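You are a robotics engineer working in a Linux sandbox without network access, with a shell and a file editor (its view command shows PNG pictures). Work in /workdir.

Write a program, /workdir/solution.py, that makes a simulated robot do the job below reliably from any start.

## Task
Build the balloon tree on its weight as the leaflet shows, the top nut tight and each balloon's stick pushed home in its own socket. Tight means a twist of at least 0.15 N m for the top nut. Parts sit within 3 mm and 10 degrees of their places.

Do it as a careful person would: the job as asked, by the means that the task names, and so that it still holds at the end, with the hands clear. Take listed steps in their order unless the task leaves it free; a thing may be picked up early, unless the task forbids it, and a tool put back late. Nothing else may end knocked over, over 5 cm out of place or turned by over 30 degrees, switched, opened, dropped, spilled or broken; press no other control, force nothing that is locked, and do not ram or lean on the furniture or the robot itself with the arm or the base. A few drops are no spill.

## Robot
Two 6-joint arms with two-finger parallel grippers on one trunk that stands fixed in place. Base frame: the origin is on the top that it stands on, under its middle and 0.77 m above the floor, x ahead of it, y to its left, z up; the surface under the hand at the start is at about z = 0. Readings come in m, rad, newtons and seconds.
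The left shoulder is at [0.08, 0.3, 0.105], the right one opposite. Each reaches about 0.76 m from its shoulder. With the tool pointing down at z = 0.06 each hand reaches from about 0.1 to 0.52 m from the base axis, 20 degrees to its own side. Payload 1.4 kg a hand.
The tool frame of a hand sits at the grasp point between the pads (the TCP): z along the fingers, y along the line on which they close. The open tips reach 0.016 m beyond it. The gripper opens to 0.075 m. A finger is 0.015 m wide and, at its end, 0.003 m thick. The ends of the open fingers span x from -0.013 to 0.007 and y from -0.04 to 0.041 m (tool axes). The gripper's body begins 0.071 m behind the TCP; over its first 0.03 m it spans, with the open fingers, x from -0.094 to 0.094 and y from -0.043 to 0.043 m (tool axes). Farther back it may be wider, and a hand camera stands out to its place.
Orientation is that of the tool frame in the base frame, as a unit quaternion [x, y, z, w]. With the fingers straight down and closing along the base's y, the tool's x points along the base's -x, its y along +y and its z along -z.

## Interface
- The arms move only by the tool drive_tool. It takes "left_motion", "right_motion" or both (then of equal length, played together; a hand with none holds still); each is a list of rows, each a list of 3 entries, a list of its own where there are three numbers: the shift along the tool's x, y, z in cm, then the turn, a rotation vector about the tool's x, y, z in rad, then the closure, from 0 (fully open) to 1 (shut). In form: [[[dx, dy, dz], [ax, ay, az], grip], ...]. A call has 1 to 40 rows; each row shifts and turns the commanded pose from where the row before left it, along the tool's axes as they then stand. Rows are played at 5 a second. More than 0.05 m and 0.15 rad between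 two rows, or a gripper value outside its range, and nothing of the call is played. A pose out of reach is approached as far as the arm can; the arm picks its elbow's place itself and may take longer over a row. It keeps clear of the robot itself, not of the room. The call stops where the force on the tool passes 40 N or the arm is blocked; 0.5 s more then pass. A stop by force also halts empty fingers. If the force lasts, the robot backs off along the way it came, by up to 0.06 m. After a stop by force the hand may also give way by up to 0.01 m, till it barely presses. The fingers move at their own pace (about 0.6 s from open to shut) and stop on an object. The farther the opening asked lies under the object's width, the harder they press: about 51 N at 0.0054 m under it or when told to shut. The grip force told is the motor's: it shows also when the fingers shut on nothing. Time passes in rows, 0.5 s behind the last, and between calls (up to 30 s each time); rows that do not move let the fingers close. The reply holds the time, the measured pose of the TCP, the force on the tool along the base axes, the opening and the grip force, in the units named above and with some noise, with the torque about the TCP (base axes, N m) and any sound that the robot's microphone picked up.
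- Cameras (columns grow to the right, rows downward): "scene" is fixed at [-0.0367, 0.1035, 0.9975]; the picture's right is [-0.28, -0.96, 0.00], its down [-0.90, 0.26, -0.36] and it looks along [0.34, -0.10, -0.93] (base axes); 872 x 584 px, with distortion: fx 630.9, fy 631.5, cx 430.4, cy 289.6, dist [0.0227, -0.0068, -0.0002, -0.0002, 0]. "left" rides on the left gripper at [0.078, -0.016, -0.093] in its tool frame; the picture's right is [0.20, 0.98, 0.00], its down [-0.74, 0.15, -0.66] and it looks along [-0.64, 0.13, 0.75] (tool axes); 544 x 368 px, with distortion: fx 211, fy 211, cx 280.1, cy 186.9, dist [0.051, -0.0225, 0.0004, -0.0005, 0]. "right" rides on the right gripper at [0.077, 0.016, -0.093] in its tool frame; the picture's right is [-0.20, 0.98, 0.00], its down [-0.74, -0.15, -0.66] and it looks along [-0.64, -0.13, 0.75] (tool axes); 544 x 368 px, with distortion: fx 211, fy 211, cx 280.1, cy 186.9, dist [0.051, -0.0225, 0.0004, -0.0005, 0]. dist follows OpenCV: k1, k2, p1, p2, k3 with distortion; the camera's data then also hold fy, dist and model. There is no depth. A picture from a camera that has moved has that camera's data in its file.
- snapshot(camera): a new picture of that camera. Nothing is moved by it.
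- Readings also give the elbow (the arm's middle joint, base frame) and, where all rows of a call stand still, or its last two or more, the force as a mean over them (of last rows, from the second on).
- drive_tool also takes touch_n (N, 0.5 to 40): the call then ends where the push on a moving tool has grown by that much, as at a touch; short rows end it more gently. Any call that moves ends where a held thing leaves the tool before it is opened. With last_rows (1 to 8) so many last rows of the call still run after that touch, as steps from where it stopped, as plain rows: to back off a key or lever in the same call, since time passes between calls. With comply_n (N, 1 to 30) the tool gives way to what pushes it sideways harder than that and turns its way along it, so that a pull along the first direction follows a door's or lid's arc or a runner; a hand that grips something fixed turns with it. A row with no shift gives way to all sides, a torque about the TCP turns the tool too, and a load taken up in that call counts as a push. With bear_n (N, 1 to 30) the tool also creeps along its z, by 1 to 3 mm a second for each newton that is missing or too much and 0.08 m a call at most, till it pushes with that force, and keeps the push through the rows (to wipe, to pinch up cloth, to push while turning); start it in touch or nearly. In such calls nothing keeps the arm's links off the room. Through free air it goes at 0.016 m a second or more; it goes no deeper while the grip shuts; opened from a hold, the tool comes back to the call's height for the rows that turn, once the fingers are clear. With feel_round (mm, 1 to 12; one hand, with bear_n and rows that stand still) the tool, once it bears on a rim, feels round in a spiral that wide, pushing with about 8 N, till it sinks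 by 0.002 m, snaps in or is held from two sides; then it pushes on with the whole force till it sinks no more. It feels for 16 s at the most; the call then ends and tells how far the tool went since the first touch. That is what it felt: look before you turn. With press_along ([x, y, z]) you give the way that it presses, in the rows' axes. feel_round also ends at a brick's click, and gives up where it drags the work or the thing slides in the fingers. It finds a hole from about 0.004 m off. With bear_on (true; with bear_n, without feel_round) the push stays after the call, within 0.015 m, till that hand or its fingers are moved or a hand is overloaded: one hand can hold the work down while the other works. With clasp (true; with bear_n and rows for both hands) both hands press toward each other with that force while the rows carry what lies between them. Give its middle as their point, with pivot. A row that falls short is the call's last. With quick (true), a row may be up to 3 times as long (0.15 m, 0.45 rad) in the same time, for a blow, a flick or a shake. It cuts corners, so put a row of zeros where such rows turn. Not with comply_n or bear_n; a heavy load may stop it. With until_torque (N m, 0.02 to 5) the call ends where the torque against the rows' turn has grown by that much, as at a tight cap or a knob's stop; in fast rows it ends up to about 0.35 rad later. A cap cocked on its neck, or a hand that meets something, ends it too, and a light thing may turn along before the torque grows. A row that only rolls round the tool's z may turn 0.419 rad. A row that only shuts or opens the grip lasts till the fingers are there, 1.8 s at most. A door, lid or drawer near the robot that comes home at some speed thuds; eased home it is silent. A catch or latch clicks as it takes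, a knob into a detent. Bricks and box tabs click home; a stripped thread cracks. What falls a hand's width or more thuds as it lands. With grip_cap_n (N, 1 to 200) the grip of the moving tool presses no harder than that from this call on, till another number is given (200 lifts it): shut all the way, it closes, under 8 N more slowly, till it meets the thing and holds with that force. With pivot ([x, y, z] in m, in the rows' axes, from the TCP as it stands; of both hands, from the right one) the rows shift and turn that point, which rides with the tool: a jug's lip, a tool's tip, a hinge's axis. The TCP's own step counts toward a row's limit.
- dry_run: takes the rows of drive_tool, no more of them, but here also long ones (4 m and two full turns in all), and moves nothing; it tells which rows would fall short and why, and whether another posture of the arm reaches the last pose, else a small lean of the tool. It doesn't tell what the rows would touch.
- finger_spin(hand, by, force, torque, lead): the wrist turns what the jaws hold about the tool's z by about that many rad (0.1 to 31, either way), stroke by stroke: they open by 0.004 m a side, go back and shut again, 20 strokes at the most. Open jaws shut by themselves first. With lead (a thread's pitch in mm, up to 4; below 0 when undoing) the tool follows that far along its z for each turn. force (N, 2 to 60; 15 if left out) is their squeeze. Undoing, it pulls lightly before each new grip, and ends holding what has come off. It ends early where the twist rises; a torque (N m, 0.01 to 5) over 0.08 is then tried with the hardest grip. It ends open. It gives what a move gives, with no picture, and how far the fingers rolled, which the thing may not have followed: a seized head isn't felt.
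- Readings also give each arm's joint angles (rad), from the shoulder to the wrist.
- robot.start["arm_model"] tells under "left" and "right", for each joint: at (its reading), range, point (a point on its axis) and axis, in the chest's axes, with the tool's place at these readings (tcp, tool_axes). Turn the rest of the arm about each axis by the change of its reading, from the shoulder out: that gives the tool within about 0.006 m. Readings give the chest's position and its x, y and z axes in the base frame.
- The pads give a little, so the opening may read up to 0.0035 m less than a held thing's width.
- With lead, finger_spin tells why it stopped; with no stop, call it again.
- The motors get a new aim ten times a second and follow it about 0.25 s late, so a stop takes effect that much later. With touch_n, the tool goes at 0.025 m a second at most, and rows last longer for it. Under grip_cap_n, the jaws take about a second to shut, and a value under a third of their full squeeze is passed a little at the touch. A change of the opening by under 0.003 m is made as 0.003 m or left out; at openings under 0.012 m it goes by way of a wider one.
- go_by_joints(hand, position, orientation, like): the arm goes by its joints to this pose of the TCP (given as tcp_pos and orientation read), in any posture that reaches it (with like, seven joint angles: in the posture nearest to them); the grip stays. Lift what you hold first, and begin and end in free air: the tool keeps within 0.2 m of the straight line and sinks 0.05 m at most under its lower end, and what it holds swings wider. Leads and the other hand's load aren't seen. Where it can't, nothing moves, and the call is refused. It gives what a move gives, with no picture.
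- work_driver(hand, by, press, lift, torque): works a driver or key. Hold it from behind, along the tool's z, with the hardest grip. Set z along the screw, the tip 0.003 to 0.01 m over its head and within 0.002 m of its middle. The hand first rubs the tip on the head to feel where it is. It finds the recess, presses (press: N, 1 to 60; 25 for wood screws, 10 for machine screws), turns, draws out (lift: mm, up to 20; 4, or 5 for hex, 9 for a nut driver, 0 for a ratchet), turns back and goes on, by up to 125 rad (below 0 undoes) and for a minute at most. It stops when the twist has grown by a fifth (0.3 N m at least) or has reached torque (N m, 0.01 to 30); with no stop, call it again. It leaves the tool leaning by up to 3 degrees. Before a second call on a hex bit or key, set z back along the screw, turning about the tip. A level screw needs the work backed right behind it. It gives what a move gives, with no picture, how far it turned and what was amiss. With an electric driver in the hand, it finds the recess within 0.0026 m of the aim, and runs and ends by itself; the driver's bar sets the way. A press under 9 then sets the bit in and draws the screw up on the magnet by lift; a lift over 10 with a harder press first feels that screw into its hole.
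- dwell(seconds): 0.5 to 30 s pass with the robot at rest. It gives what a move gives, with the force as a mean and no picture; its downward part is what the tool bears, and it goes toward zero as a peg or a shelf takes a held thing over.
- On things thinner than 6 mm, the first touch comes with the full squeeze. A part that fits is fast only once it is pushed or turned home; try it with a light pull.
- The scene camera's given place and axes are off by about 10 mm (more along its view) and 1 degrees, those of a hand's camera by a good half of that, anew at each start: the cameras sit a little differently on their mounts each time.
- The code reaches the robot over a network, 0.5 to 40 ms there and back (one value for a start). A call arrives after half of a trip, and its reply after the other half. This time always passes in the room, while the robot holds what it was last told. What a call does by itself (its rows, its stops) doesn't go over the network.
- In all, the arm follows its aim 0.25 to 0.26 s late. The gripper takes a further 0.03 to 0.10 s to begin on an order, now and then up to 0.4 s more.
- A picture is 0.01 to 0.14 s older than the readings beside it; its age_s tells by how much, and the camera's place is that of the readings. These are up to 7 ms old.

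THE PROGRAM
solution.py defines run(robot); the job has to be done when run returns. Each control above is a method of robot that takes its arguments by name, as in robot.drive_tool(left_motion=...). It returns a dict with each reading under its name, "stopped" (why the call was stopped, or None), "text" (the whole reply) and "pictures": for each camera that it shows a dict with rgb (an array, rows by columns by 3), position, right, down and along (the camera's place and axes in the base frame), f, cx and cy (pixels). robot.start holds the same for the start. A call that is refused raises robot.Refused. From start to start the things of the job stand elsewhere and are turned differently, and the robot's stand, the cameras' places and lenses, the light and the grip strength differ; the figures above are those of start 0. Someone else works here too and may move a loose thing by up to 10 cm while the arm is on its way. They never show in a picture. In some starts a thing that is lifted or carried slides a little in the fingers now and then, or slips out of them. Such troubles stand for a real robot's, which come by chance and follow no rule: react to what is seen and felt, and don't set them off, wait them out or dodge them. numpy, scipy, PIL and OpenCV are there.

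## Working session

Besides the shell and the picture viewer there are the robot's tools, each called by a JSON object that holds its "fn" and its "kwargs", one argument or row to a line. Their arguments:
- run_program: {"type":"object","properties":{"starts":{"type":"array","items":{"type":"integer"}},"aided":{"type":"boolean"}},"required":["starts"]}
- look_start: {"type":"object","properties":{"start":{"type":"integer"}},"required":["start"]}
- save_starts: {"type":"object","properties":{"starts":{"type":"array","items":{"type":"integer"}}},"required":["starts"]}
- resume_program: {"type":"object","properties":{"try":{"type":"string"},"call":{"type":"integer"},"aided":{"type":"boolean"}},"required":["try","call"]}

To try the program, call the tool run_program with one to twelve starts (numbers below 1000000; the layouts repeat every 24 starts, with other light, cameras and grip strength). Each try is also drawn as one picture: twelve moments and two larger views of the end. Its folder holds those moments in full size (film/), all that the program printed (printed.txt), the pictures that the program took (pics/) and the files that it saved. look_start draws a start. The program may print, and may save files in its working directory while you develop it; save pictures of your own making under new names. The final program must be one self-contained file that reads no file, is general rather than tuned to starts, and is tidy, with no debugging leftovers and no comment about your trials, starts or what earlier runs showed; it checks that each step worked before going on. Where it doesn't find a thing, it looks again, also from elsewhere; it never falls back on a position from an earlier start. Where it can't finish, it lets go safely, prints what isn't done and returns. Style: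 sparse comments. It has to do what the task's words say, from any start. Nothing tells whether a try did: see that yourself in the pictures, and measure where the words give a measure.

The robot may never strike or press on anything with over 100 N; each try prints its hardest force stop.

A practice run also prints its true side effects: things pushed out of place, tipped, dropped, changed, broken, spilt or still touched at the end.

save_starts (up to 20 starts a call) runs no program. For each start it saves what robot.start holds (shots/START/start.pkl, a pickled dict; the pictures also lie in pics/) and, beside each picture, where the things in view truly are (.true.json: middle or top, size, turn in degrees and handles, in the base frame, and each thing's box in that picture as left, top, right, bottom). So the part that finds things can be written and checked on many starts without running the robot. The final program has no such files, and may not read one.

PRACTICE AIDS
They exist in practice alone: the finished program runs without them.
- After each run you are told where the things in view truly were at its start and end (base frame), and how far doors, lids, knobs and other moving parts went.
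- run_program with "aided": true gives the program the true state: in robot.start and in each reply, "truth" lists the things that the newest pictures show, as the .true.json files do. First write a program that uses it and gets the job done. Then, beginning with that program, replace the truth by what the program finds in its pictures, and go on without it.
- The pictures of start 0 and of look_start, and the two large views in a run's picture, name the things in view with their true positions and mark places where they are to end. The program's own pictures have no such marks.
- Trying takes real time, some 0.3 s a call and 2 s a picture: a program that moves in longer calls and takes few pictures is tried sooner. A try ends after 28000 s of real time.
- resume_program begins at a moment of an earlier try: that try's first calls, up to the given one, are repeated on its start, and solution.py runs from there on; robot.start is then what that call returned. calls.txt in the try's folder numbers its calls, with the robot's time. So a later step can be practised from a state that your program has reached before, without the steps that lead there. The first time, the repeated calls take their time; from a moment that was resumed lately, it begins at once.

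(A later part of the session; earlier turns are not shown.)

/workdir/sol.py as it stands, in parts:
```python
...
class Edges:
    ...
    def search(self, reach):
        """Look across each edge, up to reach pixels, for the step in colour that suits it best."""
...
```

{"fn": "run_program", "kwargs": {
  "starts": [100,101,102,103,104,105,106,107,108,109],
  "aided": true
}}

```text
start 100: the program ran to its end; ended at 1874 s after 1200 calls; force stops 0; side effects: none; picture: runs/044_start100/film.png
truly, at the start (base frame, m): balloon weight middle [0.329, 0.049, 0.064], turned -13.0 degrees; pegged bow middle [0.235, -0.217, 0.025], turned -87.0 degrees; spacer sleeve middle [0.284, -0.215, 0.03], turned -177.0 degrees; four-socket hub middle [0.38, -0.127, 0.032], turned -87.0 degrees; spacer sleeve middle [0.449, -0.033, 0.012], turned -147.0 degrees; two-socket hub middle [0.303, -0.1, 0.03], turned 79.0 degrees; pink heart balloon middle [0.273, 0.369, 0.073], turned -89.0 degrees; pink heart balloon middle [0.349, 0.224, 0.073], turned -34.0 degrees; teal round balloon middle [0.169, 0.33, 0.021], turned -45.0 degrees; teal round balloon middle [0.417, 0.258, 0.076], turned -90.0 degrees; purple heart balloon middle [0.201, 0.225, 0.073], turned -90.0 degrees; purple heart balloon middle [0.348, 0.333, 0.073], turned -86.0 degrees; gold star balloon middle [0.403, 0.317, 0.034], turned -159.0 degrees; top nut middle [0.284, -0.272, 0.021], turned -87.0 degrees; balloon block middle [0.311, 0.296, 0.011], turned -90.0 degrees; hub board middle [0.307, -0.168, 0.009], turned -87.0 degrees
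truly, at the end (base frame, m): balloon weight middle [0.304, 0.043, 0.064], turned -13.0 degrees; pegged bow middle [0.294, -0.004, 0.042], turned 74.0 degrees; spacer sleeve middle [0.305, 0.043, 0.046], turned 40.0 degrees; four-socket hub middle [0.305, 0.043, 0.072], turned -105.0 degrees; spacer sleeve middle [0.304, 0.043, 0.087], turned -155.0 degrees; two-socket hub middle [0.304, 0.043, 0.111], turned 163.0 degrees; pink heart balloon middle [0.342, -0.021, 0.109], turned -173.0 degrees; pink heart balloon middle [0.241, 0.006, 0.109], turned -37.0 degrees; teal round balloon middle [0.371, 0.082, 0.111], turned -36.0 degrees; teal round balloon middle [0.267, 0.109, 0.112], turned 2.0 degrees; purple heart balloon middle [0.364, 0.025, 0.162], turned 167.0 degrees; purple heart balloon middle [0.246, 0.063, 0.162], turned 168.0 degrees; gold star balloon middle [0.304, 0.041, 0.198], turned -13.0 degrees; top nut middle [0.304, 0.043, 0.134], turned -108.0 degrees; hair roller middle [0.25, -0.704, 0.133], turned -180.0 degrees; hair roller middle [0.3, -0.704, 0.133], turned -180.0 degrees
truly, parts that move: white drawer unit top drawer slides from 0 (shut) to 250 (open) mm: 0 at the start, 0 to 0 on the way, 0 at the end; sand satin eyeshadow palette lid turns from 0 (shut) to 115 (open) degrees: -0 at the start, -0 to -0 on the way, -0 at the end; white drawer unit middle drawer slides from 0 (shut) to 250 (open) mm: -0 at the start, -0 to -0 on the way, -0 at the end
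Setback: the left arm was held up
Setback: the fingers did not shut on the nut
Setback: the right arm was held up
Setback: the left arm was held up
undone [] #1200 t1874 cpu 178 rss 284

start 101: the program ran to its end; ended at 1760 s after 1139 calls; force stops 0; side effects: none; picture: runs/044_start101/film.png
truly, at the start (base frame, m): balloon weight middle [0.338, 0.057, 0.064], turned 14.0 degrees; pegged bow middle [0.245, -0.195, 0.025], turned -89.0 degrees; spacer sleeve middle [0.237, -0.275, 0.012], turned -51.0 degrees; four-socket hub middle [0.393, -0.11, 0.032], turned -89.0 degrees; spacer sleeve middle [0.392, -0.22, 0.03], turned 57.0 degrees; two-socket hub middle [0.303, -0.145, 0.031], turned 100.0 degrees; pink heart balloon middle [0.28, 0.368, 0.073], turned -91.0 degrees; pink heart balloon middle [0.347, 0.226, 0.073], turned -83.0 degrees; teal round balloon middle [0.207, 0.333, 0.076], turned -91.0 degrees; teal round balloon middle [0.422, 0.254, 0.076], turned -91.0 degrees; purple heart balloon middle [0.176, 0.154, 0.011], turned 2.0 degrees; purple heart balloon middle [0.35, 0.329, 0.073], turned -88.0 degrees; gold star balloon middle [0.425, 0.364, 0.07], turned -91.0 degrees; top nut middle [0.238, -0.113, 0.035], turned -89.0 degrees; balloon block middle [0.316, 0.294, 0.011], turned -91.0 degrees; hub board middle [0.319, -0.148, 0.009], turned -89.0 degrees
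truly, at the end (base frame, m): balloon weight middle [0.303, 0.062, 0.064], turned -42.0 degrees; pegged bow middle [0.27, 0.026, 0.042], turned -111.0 degrees; spacer sleeve middle [0.303, 0.062, 0.087], turned -34.0 degrees; four-socket hub middle [0.302, 0.062, 0.072], turned -134.0 degrees; spacer sleeve middle [0.303, 0.062, 0.046], turned 49.0 degrees; two-socket hub middle [0.302, 0.062, 0.111], turned 135.0 degrees; pink heart balloon middle [0.229, 0.061, 0.11], turned 127.0 degrees; pink heart balloon middle [0.305, -0.012, 0.11], turned -36.0 degrees; teal round balloon middle [0.301, 0.138, 0.111], turned 158.0 degrees; teal round balloon middle [0.379, 0.063, 0.111], turned -66.0 degrees; purple heart balloon middle [0.345, 0.017, 0.162], turned -42.0 degrees; purple heart balloon middle [0.259, 0.107, 0.161], turned 155.0 degrees; gold star balloon middle [0.299, 0.059, 0.198], turned -43.0 degrees; top nut middle [0.303, 0.062, 0.134], turned -42.0 degrees; hair roller middle [0.25, -0.704, 0.133], turned -180.0 degrees; hair roller middle [0.3, -0.704, 0.133], turned -180.0 degrees
truly, parts that move: white drawer unit top drawer slides from 0 (shut) to 250 (open) mm: 0 at the start, 0 to 0 on the way, 0 at the end; sand satin eyeshadow palette lid turns from 0 (shut) to 115 (open) degrees: -0 at the start, -0 to -0 on the way, -0 at the end
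Setback: the right arm was held up
Setback: the left arm was held up
undone [] #1139 t1760 cpu 177 rss 298

start 102: the program ran to its end; ended at 1771 s after 1207 calls; force stops 0; side effects: none; picture: runs/044_start102/film.png
truly, at the start (base frame, m): balloon weight middle [0.283, -0.025, 0.064], turned 71.0 degrees; pegged bow middle [0.22, -0.327, 0.02], turned -142.0 degrees; spacer sleeve middle [0.284, -0.241, 0.03], turned 12.0 degrees; four-socket hub middle [0.377, -0.175, 0.032], turned -89.0 degrees; spacer sleeve middle [0.448, -0.032, 0.012], turned 81.0 degrees; two-socket hub middle [0.291, -0.176, 0.031], turned -89.0 degrees; pink heart balloon middle [0.264, 0.301, 0.073], turned -64.0 degrees; pink heart balloon middle [0.345, 0.163, 0.073], turned -85.0 degrees; teal round balloon middle [0.342, 0.368, 0.022], turned 167.0 degrees; teal round balloon middle [0.415, 0.201, 0.076], turned -85.0 degrees; purple heart balloon middle [0.161, 0.118, 0.012], turned 4.0 degrees; purple heart balloon middle [0.337, 0.27, 0.073], turned -85.0 degrees; gold star balloon middle [0.416, 0.307, 0.034], turned -71.0 degrees; top nut middle [0.222, -0.177, 0.035], turned -89.0 degrees; balloon block middle [0.306, 0.23, 0.011], turned -85.0 degrees; hub board middle [0.303, -0.213, 0.009], turned -89.0 degrees
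truly, at the end (base frame, m): balloon weight middle [0.249, -0.019, 0.064], turned 47.0 degrees; pegged bow middle [0.284, -0.052, 0.042], turned -63.0 degrees; spacer sleeve middle [0.25, -0.019, 0.087], turned -2.0 degrees; four-socket hub middle [0.249, -0.019, 0.072], turned -137.0 degrees; spacer sleeve middle [0.25, -0.019, 0.046], turned 95.0 degrees; two-socket hub middle [0.25, -0.019, 0.111], turned -135.0 degrees; pink heart balloon middle [0.246, -0.093, 0.109], turned -160.0 degrees; pink heart balloon middle [0.323, -0.022, 0.109], turned -115.0 degrees; teal round balloon middle [0.253, 0.057, 0.111], turned 57.0 degrees; teal round balloon middle [0.173, -0.016, 0.111], turned -115.0 degrees; purple heart balloon middle [0.207, -0.064, 0.162], turned 38.0 degrees; purple heart balloon middle [0.292, 0.025, 0.162], turned -132.0 degrees; gold star balloon middle [0.253, -0.02, 0.198], turned -133.0 degrees; top nut middle [0.249, -0.019, 0.134], turned 178.0 degrees; hair roller middle [0.25, -0.754, 0.133], turned -180.0 degrees; hair roller middle [0.3, -0.754, 0.133], turned -180.0 degrees
truly, parts that move: sand satin eyeshadow palette lid turns from 0 (shut) to 115 (open) degrees: -0 at the start, -0 to -0 on the way, -0 at the end
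Setback: the right arm was held up
Setback: the right arm was held up
undone [] #1204 t1771 cpu 193 rss 309

start 103: the program ran to its end; ended at 1750 s after 1223 calls; force stops 0; side effects: none; picture: runs/044_start103/film.png
truly, at the start (base frame, m): balloon weight middle [0.265, 0.006, 0.064], turned -119.0 degrees; pegged bow middle [0.22, -0.261, 0.025], turned -98.0 degrees; spacer sleeve middle [0.303, -0.353, 0.011], turned -11.0 degrees; four-socket hub middle [0.38, -0.201, 0.032], turned -98.0 degrees; spacer sleeve middle [0.425, -0.028, 0.012], turned 179.0 degrees; two-socket hub middle [0.298, -0.15, 0.03], turned 95.0 degrees; pink heart balloon middle [0.297, 0.315, 0.073], turned -106.0 degrees; pink heart balloon middle [0.357, 0.17, 0.073], turned -97.0 degrees; teal round balloon middle [0.376, 0.373, 0.022], turned -157.0 degrees; teal round balloon middle [0.431, 0.2, 0.076], turned -96.0 degrees; purple heart balloon middle [0.213, 0.178, 0.073], turned -94.0 degrees; purple heart balloon middle [0.364, 0.277, 0.073], turned -94.0 degrees; gold star balloon middle [0.443, 0.308, 0.07], turned -93.0 degrees; top nut middle [0.357, -0.344, 0.013], turned -25.0 degrees; balloon block middle [0.328, 0.243, 0.011], turned -94.0 degrees; hub board middle [0.301, -0.227, 0.009], turned -98.0 degrees
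truly, at the end (base frame, m): balloon weight middle [0.226, 0.039, 0.064], turned -4.0 degrees; pegged bow middle [0.223, -0.009, 0.042], turned -56.0 degrees; spacer sleeve middle [0.226, 0.039, 0.087], turned -112.0 degrees; four-socket hub middle [0.226, 0.039, 0.072], turned -95.0 degrees; spacer sleeve middle [0.227, 0.039, 0.046], turned -142.0 degrees; two-socket hub middle [0.226, 0.039, 0.111], turned 173.0 degrees; pink heart balloon middle [0.275, -0.016, 0.11], turned -179.0 degrees; pink heart balloon middle [0.17, -0.009, 0.109], turned -27.0 degrees; teal round balloon middle [0.177, 0.098, 0.111], turned 17.0 degrees; teal round balloon middle [0.285, 0.089, 0.111], turned -26.0 degrees; purple heart balloon middle [0.288, 0.033, 0.161], turned -13.0 degrees; purple heart balloon middle [0.165, 0.045, 0.162], turned 177.0 degrees; gold star balloon middle [0.226, 0.043, 0.198], turned -180.0 degrees; top nut middle [0.226, 0.039, 0.134], turned 137.0 degrees; hair roller middle [0.25, -0.754, 0.133], turned -180.0 degrees; hair roller middle [0.3, -0.754, 0.133], turned -180.0 degrees
truly, parts that move: white drawer unit top drawer slides from 0 (shut) to 250 (open) mm: 0 at the start, 0 to 0 on the way, 0 at the end; sand satin eyeshadow palette lid turns from 0 (shut) to 115 (open) degrees: -0 at the start, -0 to -0 on the way, -0 at the end; plum matte powder compact lid turns from 0 (shut) to 115 (open) degrees: -0 at the start, -0 to -0 on the way, -0 at the end
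Setback: the left arm was held up
Setback: the fingers did not shut on the teal
Setback: no way was found to bring the right teal balloon in
undone [] #1222 t1750 cpu 183 rss 306

start 104: the program ran to its end; ended at 1867 s after 1243 calls; force stops 0; side effects: none; picture: runs/044_start104/film.png
truly, at the start (base frame, m): balloon weight middle [0.247, 0.006, 0.064], turned -15.0 degrees; pegged bow middle [0.229, -0.328, 0.02], turned -70.0 degrees; spacer sleeve middle [0.226, -0.168, 0.03], turned 140.0 degrees; four-socket hub middle [0.382, -0.162, 0.032], turned -87.0 degrees; spacer sleeve middle [0.374, -0.043, 0.012], turned -32.0 degrees; two-socket hub middle [0.316, -0.276, 0.031], turned -142.0 degrees; pink heart balloon middle [0.271, 0.298, 0.073], turned -85.0 degrees; pink heart balloon middle [0.341, 0.158, 0.073], turned -90.0 degrees; teal round balloon middle [0.196, 0.264, 0.076], turned -90.0 degrees; teal round balloon middle [0.485, -0.1, 0.012], turned 1.0 degrees; purple heart balloon middle [0.196, 0.156, 0.073], turned -89.0 degrees; purple heart balloon middle [0.339, 0.266, 0.073], turned -90.0 degrees; gold star balloon middle [0.418, 0.23, 0.034], turned 17.0 degrees; top nut middle [0.229, -0.247, 0.031], turned 6.0 degrees; balloon block middle [0.306, 0.228, 0.011], turned -90.0 degrees; hub board middle [0.309, -0.203, 0.009], turned -87.0 degrees
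truly, at the end (base frame, m): balloon weight middle [0.211, 0.002, 0.064], turned -17.0 degrees; pegged bow middle [0.197, -0.044, 0.042], turned 2.0 degrees; four-socket hub middle [0.211, 0.002, 0.072], turned -111.0 degrees; spacer sleeve middle [0.211, 0.001, 0.087], turned 19.0 degrees; two-socket hub middle [0.211, 0.002, 0.111], turned -20.0 degrees; pink heart balloon middle [0.241, -0.066, 0.109], turned -180.0 degrees; pink heart balloon middle [0.143, -0.028, 0.109], turned -43.0 degrees; teal round balloon middle [0.181, 0.072, 0.111], turned -180.0 degrees; teal round balloon middle [0.281, 0.033, 0.111], turned -41.0 degrees; purple heart balloon middle [0.269, -0.018, 0.162], turned 163.0 degrees; purple heart balloon middle [0.153, 0.022, 0.162], turned -22.0 degrees; gold star balloon middle [0.213, 0.005, 0.198], turned 161.0 degrees; top nut middle [0.211, 0.002, 0.134], turned -129.0 degrees; hair roller middle [0.25, -0.754, 0.133], turned 180.0 degrees; hair roller middle [0.3, -0.754, 0.133], turned 180.0 degrees; hair roller middle [0.35, -0.754, 0.133], turned 180.0 degrees
truly, parts that move: white drawer unit middle drawer slides from 0 (shut) to 250 (open) mm: -0 at the start, -0 to -0 on the way, -0 at the end
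Setback: the right arm was held up
Setback: the fingers did not shut on the purple
Setback: the fingers did not shut on the purple
Setback: the right arm was held up
undone [] #1241 t1867 cpu 198 rss 315

start 105: the program ran to its end; ended at 1624 s after 1043 calls; force stops 0; side effects: none; picture: runs/044_start105/film.png
truly, at the start (base frame, m): balloon weight middle [0.278, -0.084, 0.064], turned -9.0 degrees; pegged bow middle [0.23, -0.313, 0.025], turned -90.0 degrees; spacer sleeve middle [0.369, -0.294, 0.03], turned 99.0 degrees; four-socket hub middle [0.38, -0.231, 0.032], turned -90.0 degrees; spacer sleeve middle [0.442, -0.33, 0.012], turned -81.0 degrees; two-socket hub middle [0.294, -0.231, 0.031], turned -90.0 degrees; pink heart balloon middle [0.272, 0.269, 0.073], turned -91.0 degrees; pink heart balloon middle [0.348, 0.124, 0.073], turned -90.0 degrees; teal round balloon middle [0.185, 0.354, 0.012], turned 96.0 degrees; teal round balloon middle [0.446, 0.114, 0.034], turned 76.0 degrees; purple heart balloon middle [0.137, 0.057, 0.011], turned -22.0 degrees; purple heart balloon middle [0.343, 0.233, 0.073], turned -90.0 degrees; gold star balloon middle [0.41, 0.213, 0.034], turned 88.0 degrees; top nut middle [0.325, -0.313, 0.031], turned -22.0 degrees; hub board middle [0.305, -0.268, 0.009], turned -90.0 degrees; balloon block middle [0.31, 0.196, 0.011], turned -90.0 degrees
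truly, at the end (base frame, m): balloon weight middle [0.278, -0.084, 0.064], turned -9.0 degrees; pegged bow middle [0.27, -0.132, 0.042], turned 146.0 degrees; spacer sleeve middle [0.277, -0.084, 0.046], turned 37.0 degrees; four-socket hub middle [0.278, -0.084, 0.072], turned -100.0 degrees; spacer sleeve middle [0.278, -0.084, 0.087], turned -4.0 degrees; two-socket hub middle [0.278, -0.085, 0.111], turned 168.0 degrees; pink heart balloon middle [0.32, -0.145, 0.109], turned -169.0 degrees; pink heart balloon middle [0.217, -0.126, 0.109], turned -32.0 degrees; teal round balloon middle [0.341, -0.04, 0.111], turned 148.0 degrees; teal round balloon middle [0.235, -0.021, 0.111], turned -169.0 degrees; purple heart balloon middle [0.339, -0.096, 0.162], turned -7.0 degrees; purple heart balloon middle [0.217, -0.072, 0.161], turned -3.0 degrees; gold star balloon middle [0.279, -0.088, 0.198], turned 169.0 degrees; top nut middle [0.278, -0.084, 0.134], turned 156.0 degrees; hub board middle [0.305, -0.268, 0.009], turned -90.0 degrees; hair roller middle [0.25, -0.804, 0.133], turned -180.0 degrees
Setback: the left arm was held up
undone [] #1043 t1624 cpu 176 rss 284

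start 106: the program ran to its end; ended at 1770 s after 1158 calls; force stops 0; side effects: none; picture: runs/044_start106/film.png
truly, at the start (base frame, m): balloon weight middle [0.267, -0.015, 0.064], turned -16.0 degrees; pegged bow middle [0.29, -0.327, 0.02], turned -113.0 degrees; spacer sleeve middle [0.354, -0.354, 0.011], turned -9.0 degrees; four-socket hub middle [0.402, -0.183, 0.032], turned -95.0 degrees; spacer sleeve middle [0.396, -0.075, 0.012], turned -121.0 degrees; two-socket hub middle [0.316, -0.175, 0.031], turned -95.0 degrees; pink heart balloon middle [0.247, 0.294, 0.073], turned -84.0 degrees; pink heart balloon middle [0.328, 0.159, 0.073], turned -84.0 degrees; teal round balloon middle [0.178, 0.25, 0.076], turned -89.0 degrees; teal round balloon middle [0.399, 0.201, 0.076], turned -86.0 degrees; purple heart balloon middle [0.19, 0.143, 0.073], turned -83.0 degrees; purple heart balloon middle [0.321, 0.264, 0.073], turned -95.0 degrees; gold star balloon middle [0.387, 0.308, 0.07], turned -84.0 degrees; top nut middle [0.24, -0.191, 0.031], turned 11.0 degrees; hub board middle [0.324, -0.213, 0.009], turned -95.0 degrees; balloon block middle [0.287, 0.225, 0.011], turned -84.0 degrees
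truly, at the end (base frame, m): balloon weight middle [0.267, -0.015, 0.064], turned -17.0 degrees; pegged bow middle [0.253, -0.061, 0.042], turned 163.0 degrees; spacer sleeve middle [0.267, -0.014, 0.087], turned 86.0 degrees; four-socket hub middle [0.267, -0.015, 0.072], turned -107.0 degrees; two-socket hub middle [0.267, -0.015, 0.111], turned 161.0 degrees; pink heart balloon middle [0.302, -0.08, 0.109], turned -175.0 degrees; pink heart balloon middle [0.201, -0.049, 0.109], turned -39.0 degrees; teal round balloon middle [0.231, 0.053, 0.111], turned 5.0 degrees; teal round balloon middle [0.335, 0.021, 0.111], turned -39.0 degrees; purple heart balloon middle [0.325, -0.036, 0.162], turned -21.0 degrees; purple heart balloon middle [0.209, 0.006, 0.162], turned 157.0 degrees; gold star balloon middle [0.267, -0.015, 0.198], turned -16.0 degrees; top nut middle [0.267, -0.015, 0.134], turned 161.0 degrees; hair roller middle [0.25, -0.754, 0.133], turned 180.0 degrees; hair roller middle [0.3, -0.754, 0.133], turned 180.0 degrees; hair roller middle [0.35, -0.754, 0.133], turned 180.0 degrees
truly, parts that move: white drawer unit top drawer slides from 0 (shut) to 250 (open) mm: 0 at the start, 0 to 0 on the way, 0 at the end
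Setback: the right arm was held up
Setback: the right arm was held up
undone [] #1156 t1770 cpu 201 rss 298

start 107: the program ran to its end; ended at 1551 s after 1033 calls; force stops 0; side effects: none; picture: runs/044_start107/film.png
truly, at the start (base frame, m): balloon weight middle [0.297, -0.041, 0.064], turned 10.0 degrees; pegged bow middle [0.261, -0.378, 0.02], turned 120.0 degrees; spacer sleeve middle [0.334, -0.327, 0.03], turned 45.0 degrees; four-socket hub middle [0.392, -0.231, 0.032], turned -90.0 degrees; spacer sleeve middle [0.372, -0.166, 0.011], turned -6.0 degrees; two-socket hub middle [0.298, -0.21, 0.031], turned -122.0 degrees; pink heart balloon middle [0.265, 0.268, 0.073], turned -91.0 degrees; pink heart balloon middle [0.335, 0.125, 0.073], turned -91.0 degrees; teal round balloon middle [0.194, 0.233, 0.076], turned -91.0 degrees; teal round balloon middle [0.409, 0.156, 0.076], turned -91.0 degrees; purple heart balloon middle [0.191, 0.126, 0.073], turned -91.0 degrees; purple heart balloon middle [0.337, 0.232, 0.073], turned -91.0 degrees; gold star balloon middle [0.412, 0.261, 0.034], turned 177.0 degrees; top nut middle [0.237, -0.23, 0.035], turned -90.0 degrees; hub board middle [0.317, -0.267, 0.009], turned -90.0 degrees; balloon block middle [0.303, 0.196, 0.011], turned -91.0 degrees
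truly, at the end (base frame, m): balloon weight middle [0.224, -0.044, 0.064], turned -1.0 degrees; pegged bow middle [0.224, -0.092, 0.042], turned -168.0 degrees; spacer sleeve middle [0.224, -0.044, 0.046], turned -169.0 degrees; four-socket hub middle [0.225, -0.044, 0.072], turned -92.0 degrees; spacer sleeve middle [0.224, -0.044, 0.087], turned -17.0 degrees; two-socket hub middle [0.224, -0.044, 0.111], turned 176.0 degrees; pink heart balloon middle [0.275, -0.098, 0.109], turned -160.0 degrees; pink heart balloon middle [0.17, -0.094, 0.109], turned -24.0 degrees; teal round balloon middle [0.281, 0.007, 0.111], turned 156.0 degrees; teal round balloon middle [0.173, 0.012, 0.111], turned -161.0 degrees; purple heart balloon middle [0.286, -0.048, 0.162], turned 173.0 degrees; purple heart balloon middle [0.163, -0.039, 0.162], turned 175.0 degrees; gold star balloon middle [0.224, -0.044, 0.198], turned 178.0 degrees; top nut middle [0.224, -0.044, 0.134], turned 169.0 degrees; hub board middle [0.317, -0.267, 0.009], turned -90.0 degrees; hair roller middle [0.25, -0.804, 0.133], turned 180.0 degrees
Setback: the left arm was held up
undone [] #1032 t1551 cpu 168 rss 316

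start 108: the program ran to its end; ended at 1734 s after 1106 calls; force stops 0; side effects: none; picture: runs/044_start108/film.png
truly, at the start (base frame, m): balloon weight middle [0.311, -0.032, 0.064], turned -1.0 degrees; pegged bow middle [0.233, -0.28, 0.025], turned -93.0 degrees; spacer sleeve middle [0.346, -0.281, 0.03], turned 26.0 degrees; four-socket hub middle [0.387, -0.205, 0.032], turned -93.0 degrees; spacer sleeve middle [0.427, -0.021, 0.012], turned -157.0 degrees; two-socket hub middle [0.301, -0.201, 0.031], turned -93.0 degrees; pink heart balloon middle [0.274, 0.317, 0.073], turned -91.0 degrees; pink heart balloon middle [0.344, 0.173, 0.073], turned -90.0 degrees; teal round balloon middle [0.152, 0.281, 0.012], turned -21.0 degrees; teal round balloon middle [0.417, 0.204, 0.076], turned -89.0 degrees; purple heart balloon middle [0.213, 0.113, 0.021], turned -75.0 degrees; purple heart balloon middle [0.346, 0.281, 0.073], turned -91.0 degrees; gold star balloon middle [0.42, 0.315, 0.07], turned -9.0 degrees; top nut middle [0.258, -0.213, 0.031], turned -67.0 degrees; hub board middle [0.311, -0.239, 0.009], turned -93.0 degrees; balloon block middle [0.311, 0.243, 0.011], turned -90.0 degrees
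truly, at the end (base frame, m): balloon weight middle [0.303, -0.042, 0.064], turned -27.0 degrees; pegged bow middle [0.282, -0.085, 0.042], turned -49.0 degrees; spacer sleeve middle [0.303, -0.041, 0.046], turned 137.0 degrees; four-socket hub middle [0.304, -0.041, 0.072], turned -117.0 degrees; spacer sleeve middle [0.303, -0.041, 0.087], turned 164.0 degrees; two-socket hub middle [0.303, -0.042, 0.111], turned -29.0 degrees; pink heart balloon middle [0.233, -0.064, 0.109], turned -49.0 degrees; pink heart balloon middle [0.326, -0.112, 0.109], turned 175.0 degrees; teal round balloon middle [0.377, -0.018, 0.111], turned -49.0 degrees; teal round balloon middle [0.28, 0.031, 0.111], turned 137.0 degrees; purple heart balloon middle [0.357, -0.073, 0.161], turned 144.0 degrees; purple heart balloon middle [0.249, -0.011, 0.162], turned -31.0 degrees; gold star balloon middle [0.301, -0.044, 0.198], turned -21.0 degrees; top nut middle [0.303, -0.042, 0.134], turned 159.0 degrees; hair roller middle [0.25, -0.754, 0.133], turned -180.0 degrees; hair roller middle [0.3, -0.754, 0.133], turned -180.0 degrees
truly, parts that move: plum matte powder compact lid turns from 0 (shut) to 115 (open) degrees: -0 at the start, -0 to -0 on the way, -0 at the end; white drawer unit middle drawer slides from 0 (shut) to 250 (open) mm: -0 at the start, -0 to -0 on the way, -0 at the end; white drawer unit top drawer slides from 0 (shut) to 250 (open) mm: 0 at the start, 0 to 0 on the way, 0 at the end
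Setback: the weight is not where it was
Setback: the left arm was held up
undone [] #1106 t1734 cpu 197 rss 308

start 109: the program ran to its end; ended at 1900 s after 1282 calls; force stops 0; side effects: none; picture: runs/044_start109/film.png
truly, at the start (base frame, m): balloon weight middle [0.362, -0.001, 0.064], turned -37.0 degrees; pegged bow middle [0.23, -0.263, 0.025], turned -90.0 degrees; spacer sleeve middle [0.22, -0.322, 0.012], turned -40.0 degrees; four-socket hub middle [0.38, -0.181, 0.032], turned -90.0 degrees; spacer sleeve middle [0.475, -0.264, 0.012], turned 161.0 degrees; two-socket hub middle [0.262, -0.163, 0.031], turned 70.0 degrees; pink heart balloon middle [0.272, 0.318, 0.073], turned -90.0 degrees; pink heart balloon middle [0.344, 0.176, 0.073], turned -90.0 degrees; teal round balloon middle [0.154, 0.299, 0.012], turned 23.0 degrees; teal round balloon middle [0.416, 0.211, 0.076], turned -90.0 degrees; purple heart balloon middle [0.2, 0.175, 0.073], turned -90.0 degrees; purple heart balloon middle [0.348, 0.282, 0.073], turned -93.0 degrees; gold star balloon middle [0.412, 0.3, 0.034], turned 77.0 degrees; top nut middle [0.295, -0.33, 0.013], turned -77.0 degrees; balloon block middle [0.31, 0.246, 0.011], turned -90.0 degrees; hub board middle [0.305, -0.218, 0.009], turned -90.0 degrees
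truly, at the end (base frame, m): balloon weight middle [0.29, 0.017, 0.064], turned -29.0 degrees; pegged bow middle [0.267, -0.025, 0.042], turned 126.0 degrees; spacer sleeve middle [0.29, 0.017, 0.087], turned -53.0 degrees; four-socket hub middle [0.29, 0.018, 0.072], turned -120.0 degrees; spacer sleeve middle [0.29, 0.017, 0.046], turned -179.0 degrees; two-socket hub middle [0.29, 0.017, 0.111], turned 148.0 degrees; pink heart balloon middle [0.309, -0.054, 0.109], turned 172.0 degrees; pink heart balloon middle [0.219, -0.001, 0.109], turned -52.0 degrees; teal round balloon middle [0.364, 0.036, 0.112], turned 139.0 degrees; teal round balloon middle [0.271, 0.092, 0.111], turned 172.0 degrees; purple heart balloon middle [0.237, 0.051, 0.161], turned -10.0 degrees; purple heart balloon middle [0.343, -0.016, 0.161], turned -10.0 degrees; gold star balloon middle [0.29, 0.017, 0.198], turned 152.0 degrees; top nut middle [0.29, 0.017, 0.134], turned 27.0 degrees; hair roller middle [0.25, -0.754, 0.133], turned -180.0 degrees; hair roller middle [0.3, -0.754, 0.133], turned -180.0 degrees
truly, parts that move: white drawer unit top drawer slides from 0 (shut) to 250 (open) mm: 0 at the start, 0 to 0 on the way, 0 at the end
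Setback: the left arm was held up
Setback: the fingers did not shut on the teal
undone [] #1280 t1900 cpu 224 rss 317
```

View /workdir/runs/044_start101/film.png

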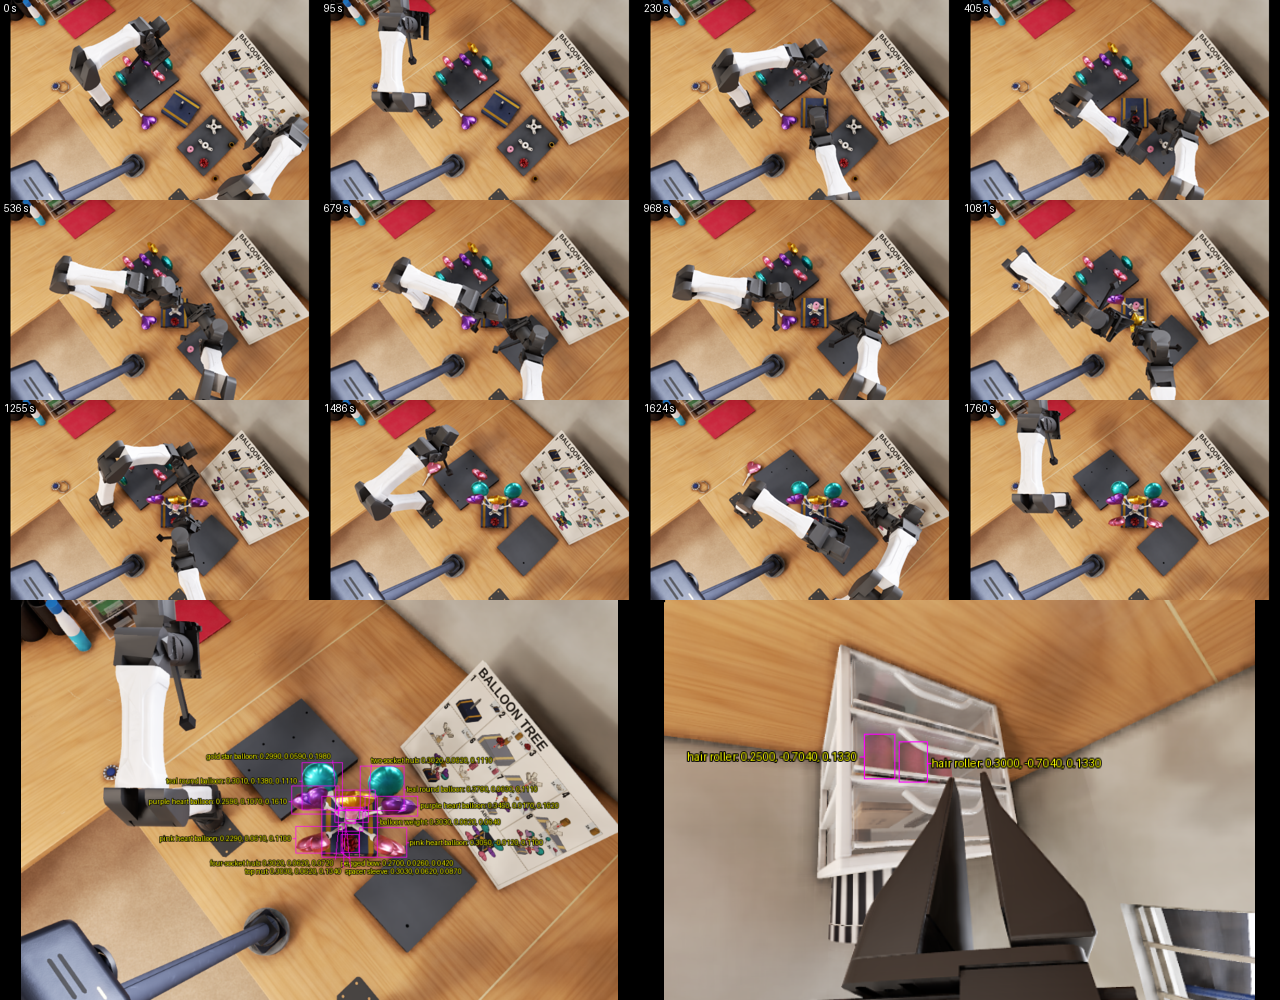

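```bash
cd /workdir; grep -h "\*\* DROP" runs/044_start*/log.txt | wc -l; for d in runs/04[24]_start*; do echo -n "${d:5} "; grep -A40 "^put .* <star>" $d/log.txt | grep -m1 "TRUE.*star" | cut -c1-190; done
```

```text
15
042_start48   -> off [  0.4   0.1   1.4   2.3  -0.3 179.4] TRUE weight [189, -2, 64] y13.0 t0 | star [191, -2, 198] y10.0 t2  cpu6
042_start49   -> off [ -0.1   0.2   0.1  -0.5   1.7 179.7] TRUE weight [244, 37, 64] y21.0 t0 | star [243, 38, 198] y31.0 t1  cpu17
042_start50   -> off [ 0.2 -0.2 -0.7  0.1 -0.3 -0.8] TRUE weight [202, -38, 64] y-1.0 t0 | star [202, -38, 198] y173.0 t0  cpu6
042_start54   -> off [  -0.1    0.1    0.    -0.    -0.6 -179.1] TRUE weight [245, -40, 64] y90.0 t0 | star [244, -40, 198] y-89.0 t1  cpu5
042_start58   -> off [   0.1    0.1   -0.4   -1.     0.9 -178.3] TRUE weight [267, -15, 64] y-17.0 t0 | star [266, -16, 198] y-16.0 t1  cpu5
042_start59   -> off [ 0.1  0.1  1.2 -1.9 -1.5  2.1] TRUE weight [201, -26, 64] y-16.0 t0 | star [201, -22, 198] y168.0 t4  cpu5
042_start60   -> off [ 0.2 -0.1  0.9  1.5  0.4  1.6] TRUE weight [253, -18, 64] y-2.0 t0 | star [253, -20, 198] y0.0 t2  cpu6
042_start61   -> off [ -0.    0.2   0.2  -0.5   3.4 178.8] TRUE weight [269, 38, 64] y0.0 t0 | star [269, 42, 198] y-1.0 t4  cpu6
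042_start62 042_start63   -> off [-0.2  0.2  0.7 -0.9 -0.7 -1.3] TRUE weight [286, -21, 64] y0.0 t0 | star [286, -17, 198] y2.0 t4  cpu6
042_start64   -> off [ 0.3 -0.4  0.6  0.9  1.  -0.2] TRUE weight [304, -74, 64] y-179.0 t0 | star [303, -74, 198] y2.0 t1  cpu6
042_start65   -> off [ -0.3  -0.2   1.4  -0.7  -0.1 179.4] TRUE weight [207, -20, 64] y-32.0 t0 | star [207, -20, 198] y-30.0 t0  cpu5
044_start100   -> off [-0.1 -0.2  0.3  0.4 -0.6  1.3] TRUE weight [304, 43, 64] y-13.0 t0 | star [304, 41, 198] y-13.0 t1  cpu6
044_start101   -> off [ -0.6  -0.1  -0.9  -1.8  -2.5 179.6] TRUE weight [303, 62, 64] y-42.0 t0 | star [301, 59, 198] y-44.0 t3  cpu5
044_start102   -> off [ 0.3 -0.1  0.8  3.  -0.1  0.3] TRUE weight [249, -19, 64] y47.0 t0 | star [252, -21, 198] y-134.0 t3  cpu6
044_start103   -> off [ 0.1  0.  -0.3 -2.4 -0.7 -0.1] TRUE weight [226, 39, 64] y-4.0 t0 | star [226, 43, 198] y180.0 t4  cpu4
044_start104   -> off [ -0.2   0.4   0.7   0.    2.8 179.3] TRUE weight [211, 2, 64] y-17.0 t0 | star [212, 4, 198] y161.0 t2  cpu6
044_start105   -> off [-0.2  0.  -0.4  1.9  0.2  0.5] TRUE weight [278, -84, 64] y-9.0 t0 | star [277, -87, 198] y168.0 t3  cpu6
044_start106   -> off [  0.3   0.2   1.1  -0.1   0.6 179.8] TRUE weight [267, -15, 64] y-17.0 t0 | star [267, -15, 198] y-16.0 t0  cpu5
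044_start107   -> off [ -0.4   0.4   0.4  -1.6   1.  179.5] TRUE weight [224, -44, 64] y-1.0 t0 | star [224, -44, 198] y178.0 t0  cpu5
044_start108   -> off [-0.2  0.2  0.6  1.6 -0.6  1.3] TRUE weight [303, -42, 64] y-27.0 t0 | star [301, -43, 198] y-22.0 t3  cpu5
044_start109   -> off [-0.2  0.   0.8  0.2 -0.1 -0. ] TRUE weight [290, 17, 64] y-29.0 t0 | star [290, 17, 198] y151.0 t0  cpu5
```

```bash
cd /workdir && python - <<'E'
import re,glob
for d in sorted(glob.glob('runs/04[124]_start*')):
    L=open(d+'/log.txt').read(); i=L.rfind('<star> #'); 
    if i<0: continue
    pre=L[:i]; s=L[i:]; s=s[:s.index('== ck')]
    g=re.findall(r'choose \(<star> star (\w+) (\S+)',pre)[-1]
    m=re.findall(r'slide_home.*True rel(\[.*?\]) gap(\S+) F(\[.*?\])',s); t=re.search(r'off (\[.*?\]) TRUE weight \[(.*?)\].*star \[(.*?)\] y\S+ t(\d)',s)
    if m and t:
        w=eval(t.group(2)); st=eval(t.group(3))
        print(d[5:].replace('_start','/'),g[0][0],g[1][5:],' '.join(m[-1][0].split()),m[-1][1],' '.join(m[-1][2].split()),'| after',' '.join(t.group(1).strip('[]').split()[3:5]),'| true',st[0]-w[0],st[1]-w[1],'t'+t.group(4))
E
```

```text
Traceback (most recent call last):
  File "<stdin>", line 6, in <module>
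IndexError: list index out of range
```

```bash
cd /workdir && cat > t109.py <<'E'
import re,glob,sys
for d in sorted(d for p in sys.argv[1:] for d in glob.glob('runs/%s_start*'%p)):
    L=open(d+'/log.txt').read()
    ms=list(re.finditer(r'\nput \w+ <star> #',L))
    if not ms: continue
    i=ms[-1].start(); pre=L[:i]; s=L[i:]; s=s[:s.index('== ck')]
    g=re.findall(r'choose \(<star> star (\w+) (\S+)',pre)[-1]
    m=re.findall(r'slide_home.*True rel(\[.*?\]) gap(\S+) F(\[.*?\])',s); t=re.search(r'off (\[.*?\]) TRUE weight \[(.*?)\].*star \[(.*?)\] y\S+ t(\d)',s)
    if m and t:
        w=eval(t.group(2)); st=eval(t.group(3))
        print(d[5:].replace('_start','/'),g[0][0],g[1][5:],' '.join(m[-1][0].split()),m[-1][1],' '.join(m[-1][2].split()),'| after',' '.join(t.group(1).strip('[]').split()[3:5]),'| true',st[0]-w[0],st[1]-w[1],'t'+t.group(4))
E
python t109.py 041 042 044
```

```text
Traceback (most recent call last):
  File "/workdir/t109.py", line 7, in <module>
    g=re.findall(r'choose \(<star> star (\w+) (\S+)',pre)[-1]
      ~~~~~~~~~~~~~~~~~~~~~~~~~~~~~~~~~~~~~~~~~~~~~~~~~~~^^^^
IndexError: list index out of range
```

```bash
cd /workdir && grep -B2 -A16 "^put .* <star>" runs/044_start103/log.txt | cut -c1-200 | head -30
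```

```text
== ck #591 t896 cpu 79 wall 993
choose (<star> <right purple heart> <left purple heart>) (star) ((False 0 14) (False 0.001 40)) -> (<star> star right held/a0/z0 None None) #591 t896 
put right <star> #591 t896
  look #599 l+l+r: star 182/0.53 weight 318/0.73
  look #599 l+l+r: star 181/0.54 weight 318/0.73
  look #599 l+l+r: star 189/0.55 weight 318/0.73
  load star moved [-0.3 -0.1 -0.2 -0.4 -0.2 -0.1] gap4.6 F[ 0 -2  4]
    look #604 l+r: star 119/0.51 weight 119/0.64
  line_up right <star> [0 0 0] (left right) -> rel[ 0.4  0.4 22.6  0.4  0.1 -0.2] gap4.6 F[0 0 2] #604 t923 
    feel_in True 0.4,0.4,4.6 -0.1,-0.1,3.1 0.2,0.1,-0.1 0.3,0.2,-1.2 0.4,0.4,-2.8 0.3,-0.0,-6.3 gap4.6 F[ 0 -1  2] #609 t927
    sink right <star> [0 0 0] 0 1 -> True rel[-0.7  0.   1.2  0.1 -0.5  0.1] gap4.6 F[ 2 -1  5] #610 t929 
    look #614 l+r: star 79/0.47 weight 119/0.61
    look #614 l+r: star 72/0.51 weight 119/0.61
    look #614 l+r: star 79/0.43 weight 119/0.60
    load star moved [ 1.4  0.2  0.2  0.7 -1.3  0. ] gap4.6 F[-1  0 -1]
  slide_home right <star> [0 0 0] (left right) -> True rel[-0.4  0.7 -1.3  1.6 -0.1 -0.8] gap4.6 F[-1  0 -1] #614 t930 
  look #620 l+r: star 129/0.54 weight 119/0.65
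  -> off [ 0.1  0.  -0.3 -2.4 -0.7 -0.1] TRUE weight [226, 39, 64] y-4.0 t0 | star [226, 43, 198] y180.0 t4  cpu4
== ck #621 t936 cpu 83 wall 1033
```

```bash
cd /workdir && sed -i "s/r'choose \\\\(<star> star/r'-> \\\\(<star> star/" t109.py && python t109.py 041 042 044
```

```text
041/17 r a45/z0 [-0.8 -2. -0.4 -0.9 0.9 1. ] 4.6 [4 1 1] | after 0.6 -2.6 | true -1 3 t3
041/23 r a23/z0 [-0.2 -1.2 0.8 -1.1 -0.2 -0.1] 4.8 [-1 0 0] | after 0.2 -2.2 | true -1 2 t2
041/25 r a75/z0 [-0.3 -0.3 0.3 0.2 -0.2 -0.4] 4.4 [ 0 -1 2] | after 0.4 -0.5 | true 0 -3 t4
041/26 l a-3/z0 [-0.1 -0.4 -0.4 -0.2 -0.4 0.5] 4.7 [-1 0 0] | after -3.2 -0.4 | true 2 3 t4
041/27 l a-1/z0 [-0.5 0.6 0.7 1.2 0.8 0.1] 4.6 [1 1 1] | after 1.7 -0.2 | true 0 3 t3
041/28 l a23/z0 [ 0.5 -0.7 0.4 -1.1 -0.9 0.2] 4.6 [ 3 -1 2] | after -2.6 -0.6 | true 2 3 t3
041/29 l a-34/z0 [-0.1 0.1 -1. 0.1 0.1 0.6] 31.4 [0 1 0] | after 0.9 2.3 | true -3 -1 t3
041/31 r a-2/z0 [ 1.2 1.2 1. 2.2 -0.8 -0.7] 4.7 [-2 -1 0] | after 1.4 -1.2 | true -2 -2 t3
041/32 l a75/z0 [ 1.2 1.8 -0.2 2.6 -2.2 0.8] 4.6 [0 1 0] | after -1.6 -0.7 | true 1 3 t4
041/33 l a31/z0 [ 0.4 0.1 0.3 0.8 0.2 -0.7] 4.6 [ 1 -1 0] | after -1.3 3.3 | true 1 -3 t3
042/48 r a47/z0 [ 0.1 -0.8 -1.5 -0.8 -0.1 -0.1] 4.7 [-2 1 -1] | after 2.3 -0.3 | true 2 0 t2
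042/49 r a-76/z0 [ 0.5 -0.9 -0.4 -0.9 0.3 0. ] 4.5 [-1 1 2] | after -0.5 1.7 | true -1 1 t1
042/50 l a2/z0 [ 0.7 -0.6 -0.3 -0.5 -0.6 -0.1] 4.6 [0 0 1] | after 0.1 -0.3 | true 0 0 t0
042/54 r a-47/z0 [ 0.4 0.2 -0.7 0.4 0.1 0.6] 31.2 [-2 0 0] | after -0. -0.6 | true -1 0 t1
042/58 l a-50/z0 [-0.6 -0.3 0.7 -0. 0.2 -0.1] 30.9 [ 0 2 -2] | after -1. 0.9 | true -1 -1 t1
042/59 l a-5/z0 [ 0.3 -0.7 0.8 -1. -0.9 0.3] 4.7 [0 1 2] | after -1.9 -1.5 | true 0 4 t4
042/60 r a9/z0 [ 0.8 1.2 0.3 0.8 -0.3 0.6] 4.5 [ 2 1 -2] | after 1.5 0.4 | true 0 -2 t2
042/61 l a23/z0 [ 0.2 0.3 0.2 0.5 0.6 -0.5] 4.3 [1 0 1] | after -0.5 3.4 | true 0 4 t4
042/62 r a49/z0 [-0.3 -1.7 -0.8 -1.5 -1.1 -1.3] 4.8 [ 3 -3 1] | after 3.9 -1.5 | true 3 -1 t4
042/63 l a3/z0 [-0.6 -0.5 0.3 -0.3 -0.3 -0. ] 4.6 [-1 0 0] | after -0.9 -0.7 | true 0 4 t4
042/64 l a-60/z0 [ 0.7 -1. 0.3 -0.3 -0.2 -0.4] 31.3 [0 1 0] | after 0.9 1. | true -1 0 t1
042/65 l a-50/z0 [ 0.1 0.6 0.6 0.3 -0.6 -0.2] 31.5 [0 0 0] | after -0.7 -0.1 | true 0 0 t0
044/100 l a0/z0 [ 0.3 -0.8 -0.2 -1.1 -0.4 0. ] 4.4 [0 0 0] | after 0.4 -0.6 | true 0 -2 t1
044/101 r a-76/z0 [-0.2 -0.3 -0. -0.3 0.1 -0.4] 4.8 [0 2 1] | after -1.8 -2.5 | true -2 -3 t3
044/102 r a32/z0 [-0.1 0.3 0.3 0.5 0.1 -0.3] 4.6 [0 0 0] | after 3. -0.1 | true 3 -2 t3
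044/103 r a0/z0 [-0.4 0.7 -1.3 1.6 -0.1 -0.8] 4.6 [-1 0 -1] | after -2.4 -0.7 | true 0 4 t4
044/104 l a33/z0 [ 0.3 -0.2 -0.2 0.3 -0.3 0.3] 4.8 [3 0 0] | after 0. 2.8 | true 1 2 t2
044/105 l a-34/z0 [ 0.7 0.8 -1.3 0.4 -0.7 -2.4] 4.6 [-1 -1 0] | after 1.9 0.2 | true -1 -3 t3
044/106 l a-59/z0 [-0.3 -0. 0.7 -0.1 0.2 -0.5] 31.2 [ 0 0 -1] | after -0.1 0.6 | true 0 0 t0
044/107 r a0/z0 [-0.4 -0.9 0.3 -0.5 0.8 0.4] 4.6 [-1 0 0] | after -1.6 1. | true 0 0 t0
044/108 l a35/z0 [-0.8 -0.2 0.5 -0.2 0.1 -0.1] 31.3 [ 0 -1 0] | after 1.6 -0.6 | true -2 -1 t3
044/109 l a-1/z0 [-0.3 -0.4 0.7 -0.7 -0.4 -0.2] 4.6 [-1 -1 1] | after 0.2 -0.1 | true 0 0 t0
```

```bash
cd /workdir && cat > t110.py <<'E'
import re,glob,sys,numpy as np
from scipy.spatial.transform import Rotation as R
for d in sorted(d for p in sys.argv[1:] for d in glob.glob('runs/%s_start*'%p)):
    L=open(d+'/log.txt').read(); row=[]
    for m in re.finditer(r'\nput \w+ <([^>]*(?:heart|balloon|star))> #',L):
        s=L[m.start():]; s=s[:s.index('== ck')]; t=re.search(r'-> off \[(.*?)\]',s)
        if t:
            v=np.array(t.group(1).split(),float); M=R.from_rotvec(np.radians(v[3:])).as_matrix()
            spin=(np.degrees(np.arctan2(M[1,0]-M[0,1],M[0,0]+M[1,1]))+90)%180-90
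            pre=L[:m.start()].rsplit('\n',1)[-1]
            row.append('%s%+d%s'%(''.join(w[:2] for w in m.group(1).split()[-2:-1]) or 'st',round(spin),'~'*('spin' in pre)))
    print(d[5:].replace('_start','/'),' '.join('%-7s'%r for r in row))
E
python t110.py 042 044; grep -h "TRUE.*purple" runs/044_start109/log.txt | cut -c1-250
```

```text
042/48 pu+0    st-1    pu-2    pi+0    te+5    pi-1    te+25~ 
042/49 pu+0    pu+1    st+0    te+0    pi+0    pi-3    te+1   
042/50 pu+0    st-1    pu+0    pi+1    te-2    pi+2    te+0   
042/54 pu+0    pu+0    st+1    te+2    pi+0    pi+1    te+25~ 
042/58 st+2    pu+0    pu+1    pi+2    te+2    pi+1    te+1   
042/59 pu+2    st+2    pu-1    te+1    pi-4    pi-2    te+0   
042/60 pu+1    st+2    pu-1    pi+1    te+1    pi-1    te-4   
042/61 pu-1    pu+0    st-1    te+2    pi+0    pi-2    te+0   
042/62 pu+0    pu+1    st+0    pi+3    te-1    pi-3    te+4   
042/63 pu+0    pu+0    st-1    pi+1    te-1    pi-3    te-2   
042/64 st+0    pu-1    pu+0    te+0    pi-2    pi+0    te-88~ 
042/65 st-1    pu+1    pu-4    pi+4    pi+0    te-2    te-1   
044/100 pu-1    pu+0    st+1    pi-2    te+2    pi-1    te+2   
044/101 pu+0    st+0    pu+0    te-4    te-2    pi-4    pi+1   
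044/102 pu+0    pu+0    st+0    te+0    pi+1    pi-5    te+25~ 
044/103 st+0    pu+0    pu+1    pi-3    te-1    pi-2    te-2   
044/104 pu+1    pu-1    st-1    pi+3    te+0    pi+1    te-1   
044/105 pu-1    pu+1    st+1    pi-2    pi-2    te+2    te-1   
044/106 st+0    pu+0    pu+0    pi-1    te+2    te-1    pi+0   
044/107 pu+0    st+0    pu-1    pi+1    pi-1    te+1    te+2   
044/108 pu-1    st+1    pu+0    pi-2    te-2    pi-3    te-2   
044/109 pu+0    pu+0    st+0    pi+2    te+2    pi-2    te+2   
  -> off [  0.1  -0.1  -0.4  -4.7   0.3 179.9] TRUE weight [290, 17, 64] y-29.0 t0 | purple [238, 50, 162] y-30.0 t36 | purple [348, 282, 73] y-93.0 t2  cpu5
  -> off [  -0.1   -0.3    0.8   -4.3    0.1 -179.5] TRUE weight [290, 17, 64] y-29.0 t0 | purple [238, 51, 162] y-29.0 t36 | purple [342, -16, 162] y-29.0 t36  cpu5
```

```bash
cd /workdir && export OMP_NUM_THREADS=1 && grep -E "^(put|take|\*\*|recover|== ck \(|look_over)|!!|DROP" runs/044_start109/log.txt | cut -c1-90 | tail -22; ls runs/044_start109/pics | tail -4; ls runs/044_start109/pics/*true* 2>/dev/null | wc -l
```

```text
take left teal body/a-11/z103 [416 209   5] 6 #780 t1152
put left <left teal balloon> #796 t1172
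take right pink body/a59/z106 [344 177   5] 6 #835 t1219
  ** DROP pink at [478  49 279] #876 t1282
  !! the left arm was held up (in hand_over) #881 t1289
== ck (trouble) #881 t1289
recover  #881 t1289
take left pink stick/a84/z41 [516 172   5] 200 #936 t1390
put right <left pink heart> #969 t1425
take left teal stick/a-84/z32 [177 234   4] 200 #1001 t1467
    !! the fingers did not shut on the teal (in grip) #1013 t1485
== ck (trouble) #1013 t1485
recover  #1013 t1485
take left teal stick/a84/z41 [175 235   4] 200 #1028 t1503
take left teal stick/a84/z41 [210 520  12] 200 #1054 t1545
take left teal stick/a84/z41 [316 484  12] 200 #1080 t1590
take left teal stick/a-95/z41 [153 534  12] 200 #1106 t1632
take left teal stick/a84/z41 [334 464  13] 200 #1132 t1676
take left teal stick/a84/z41 [254 465  12] 200 #1158 t1721
take left teal stick/a-84/z41 [338 539   3] 200 #1184 t1762
put left <right teal balloon> #1239 t1834
look_over  #1269 t1876
991_left.json
991_left.png
998_left.json
998_left.png
0
```

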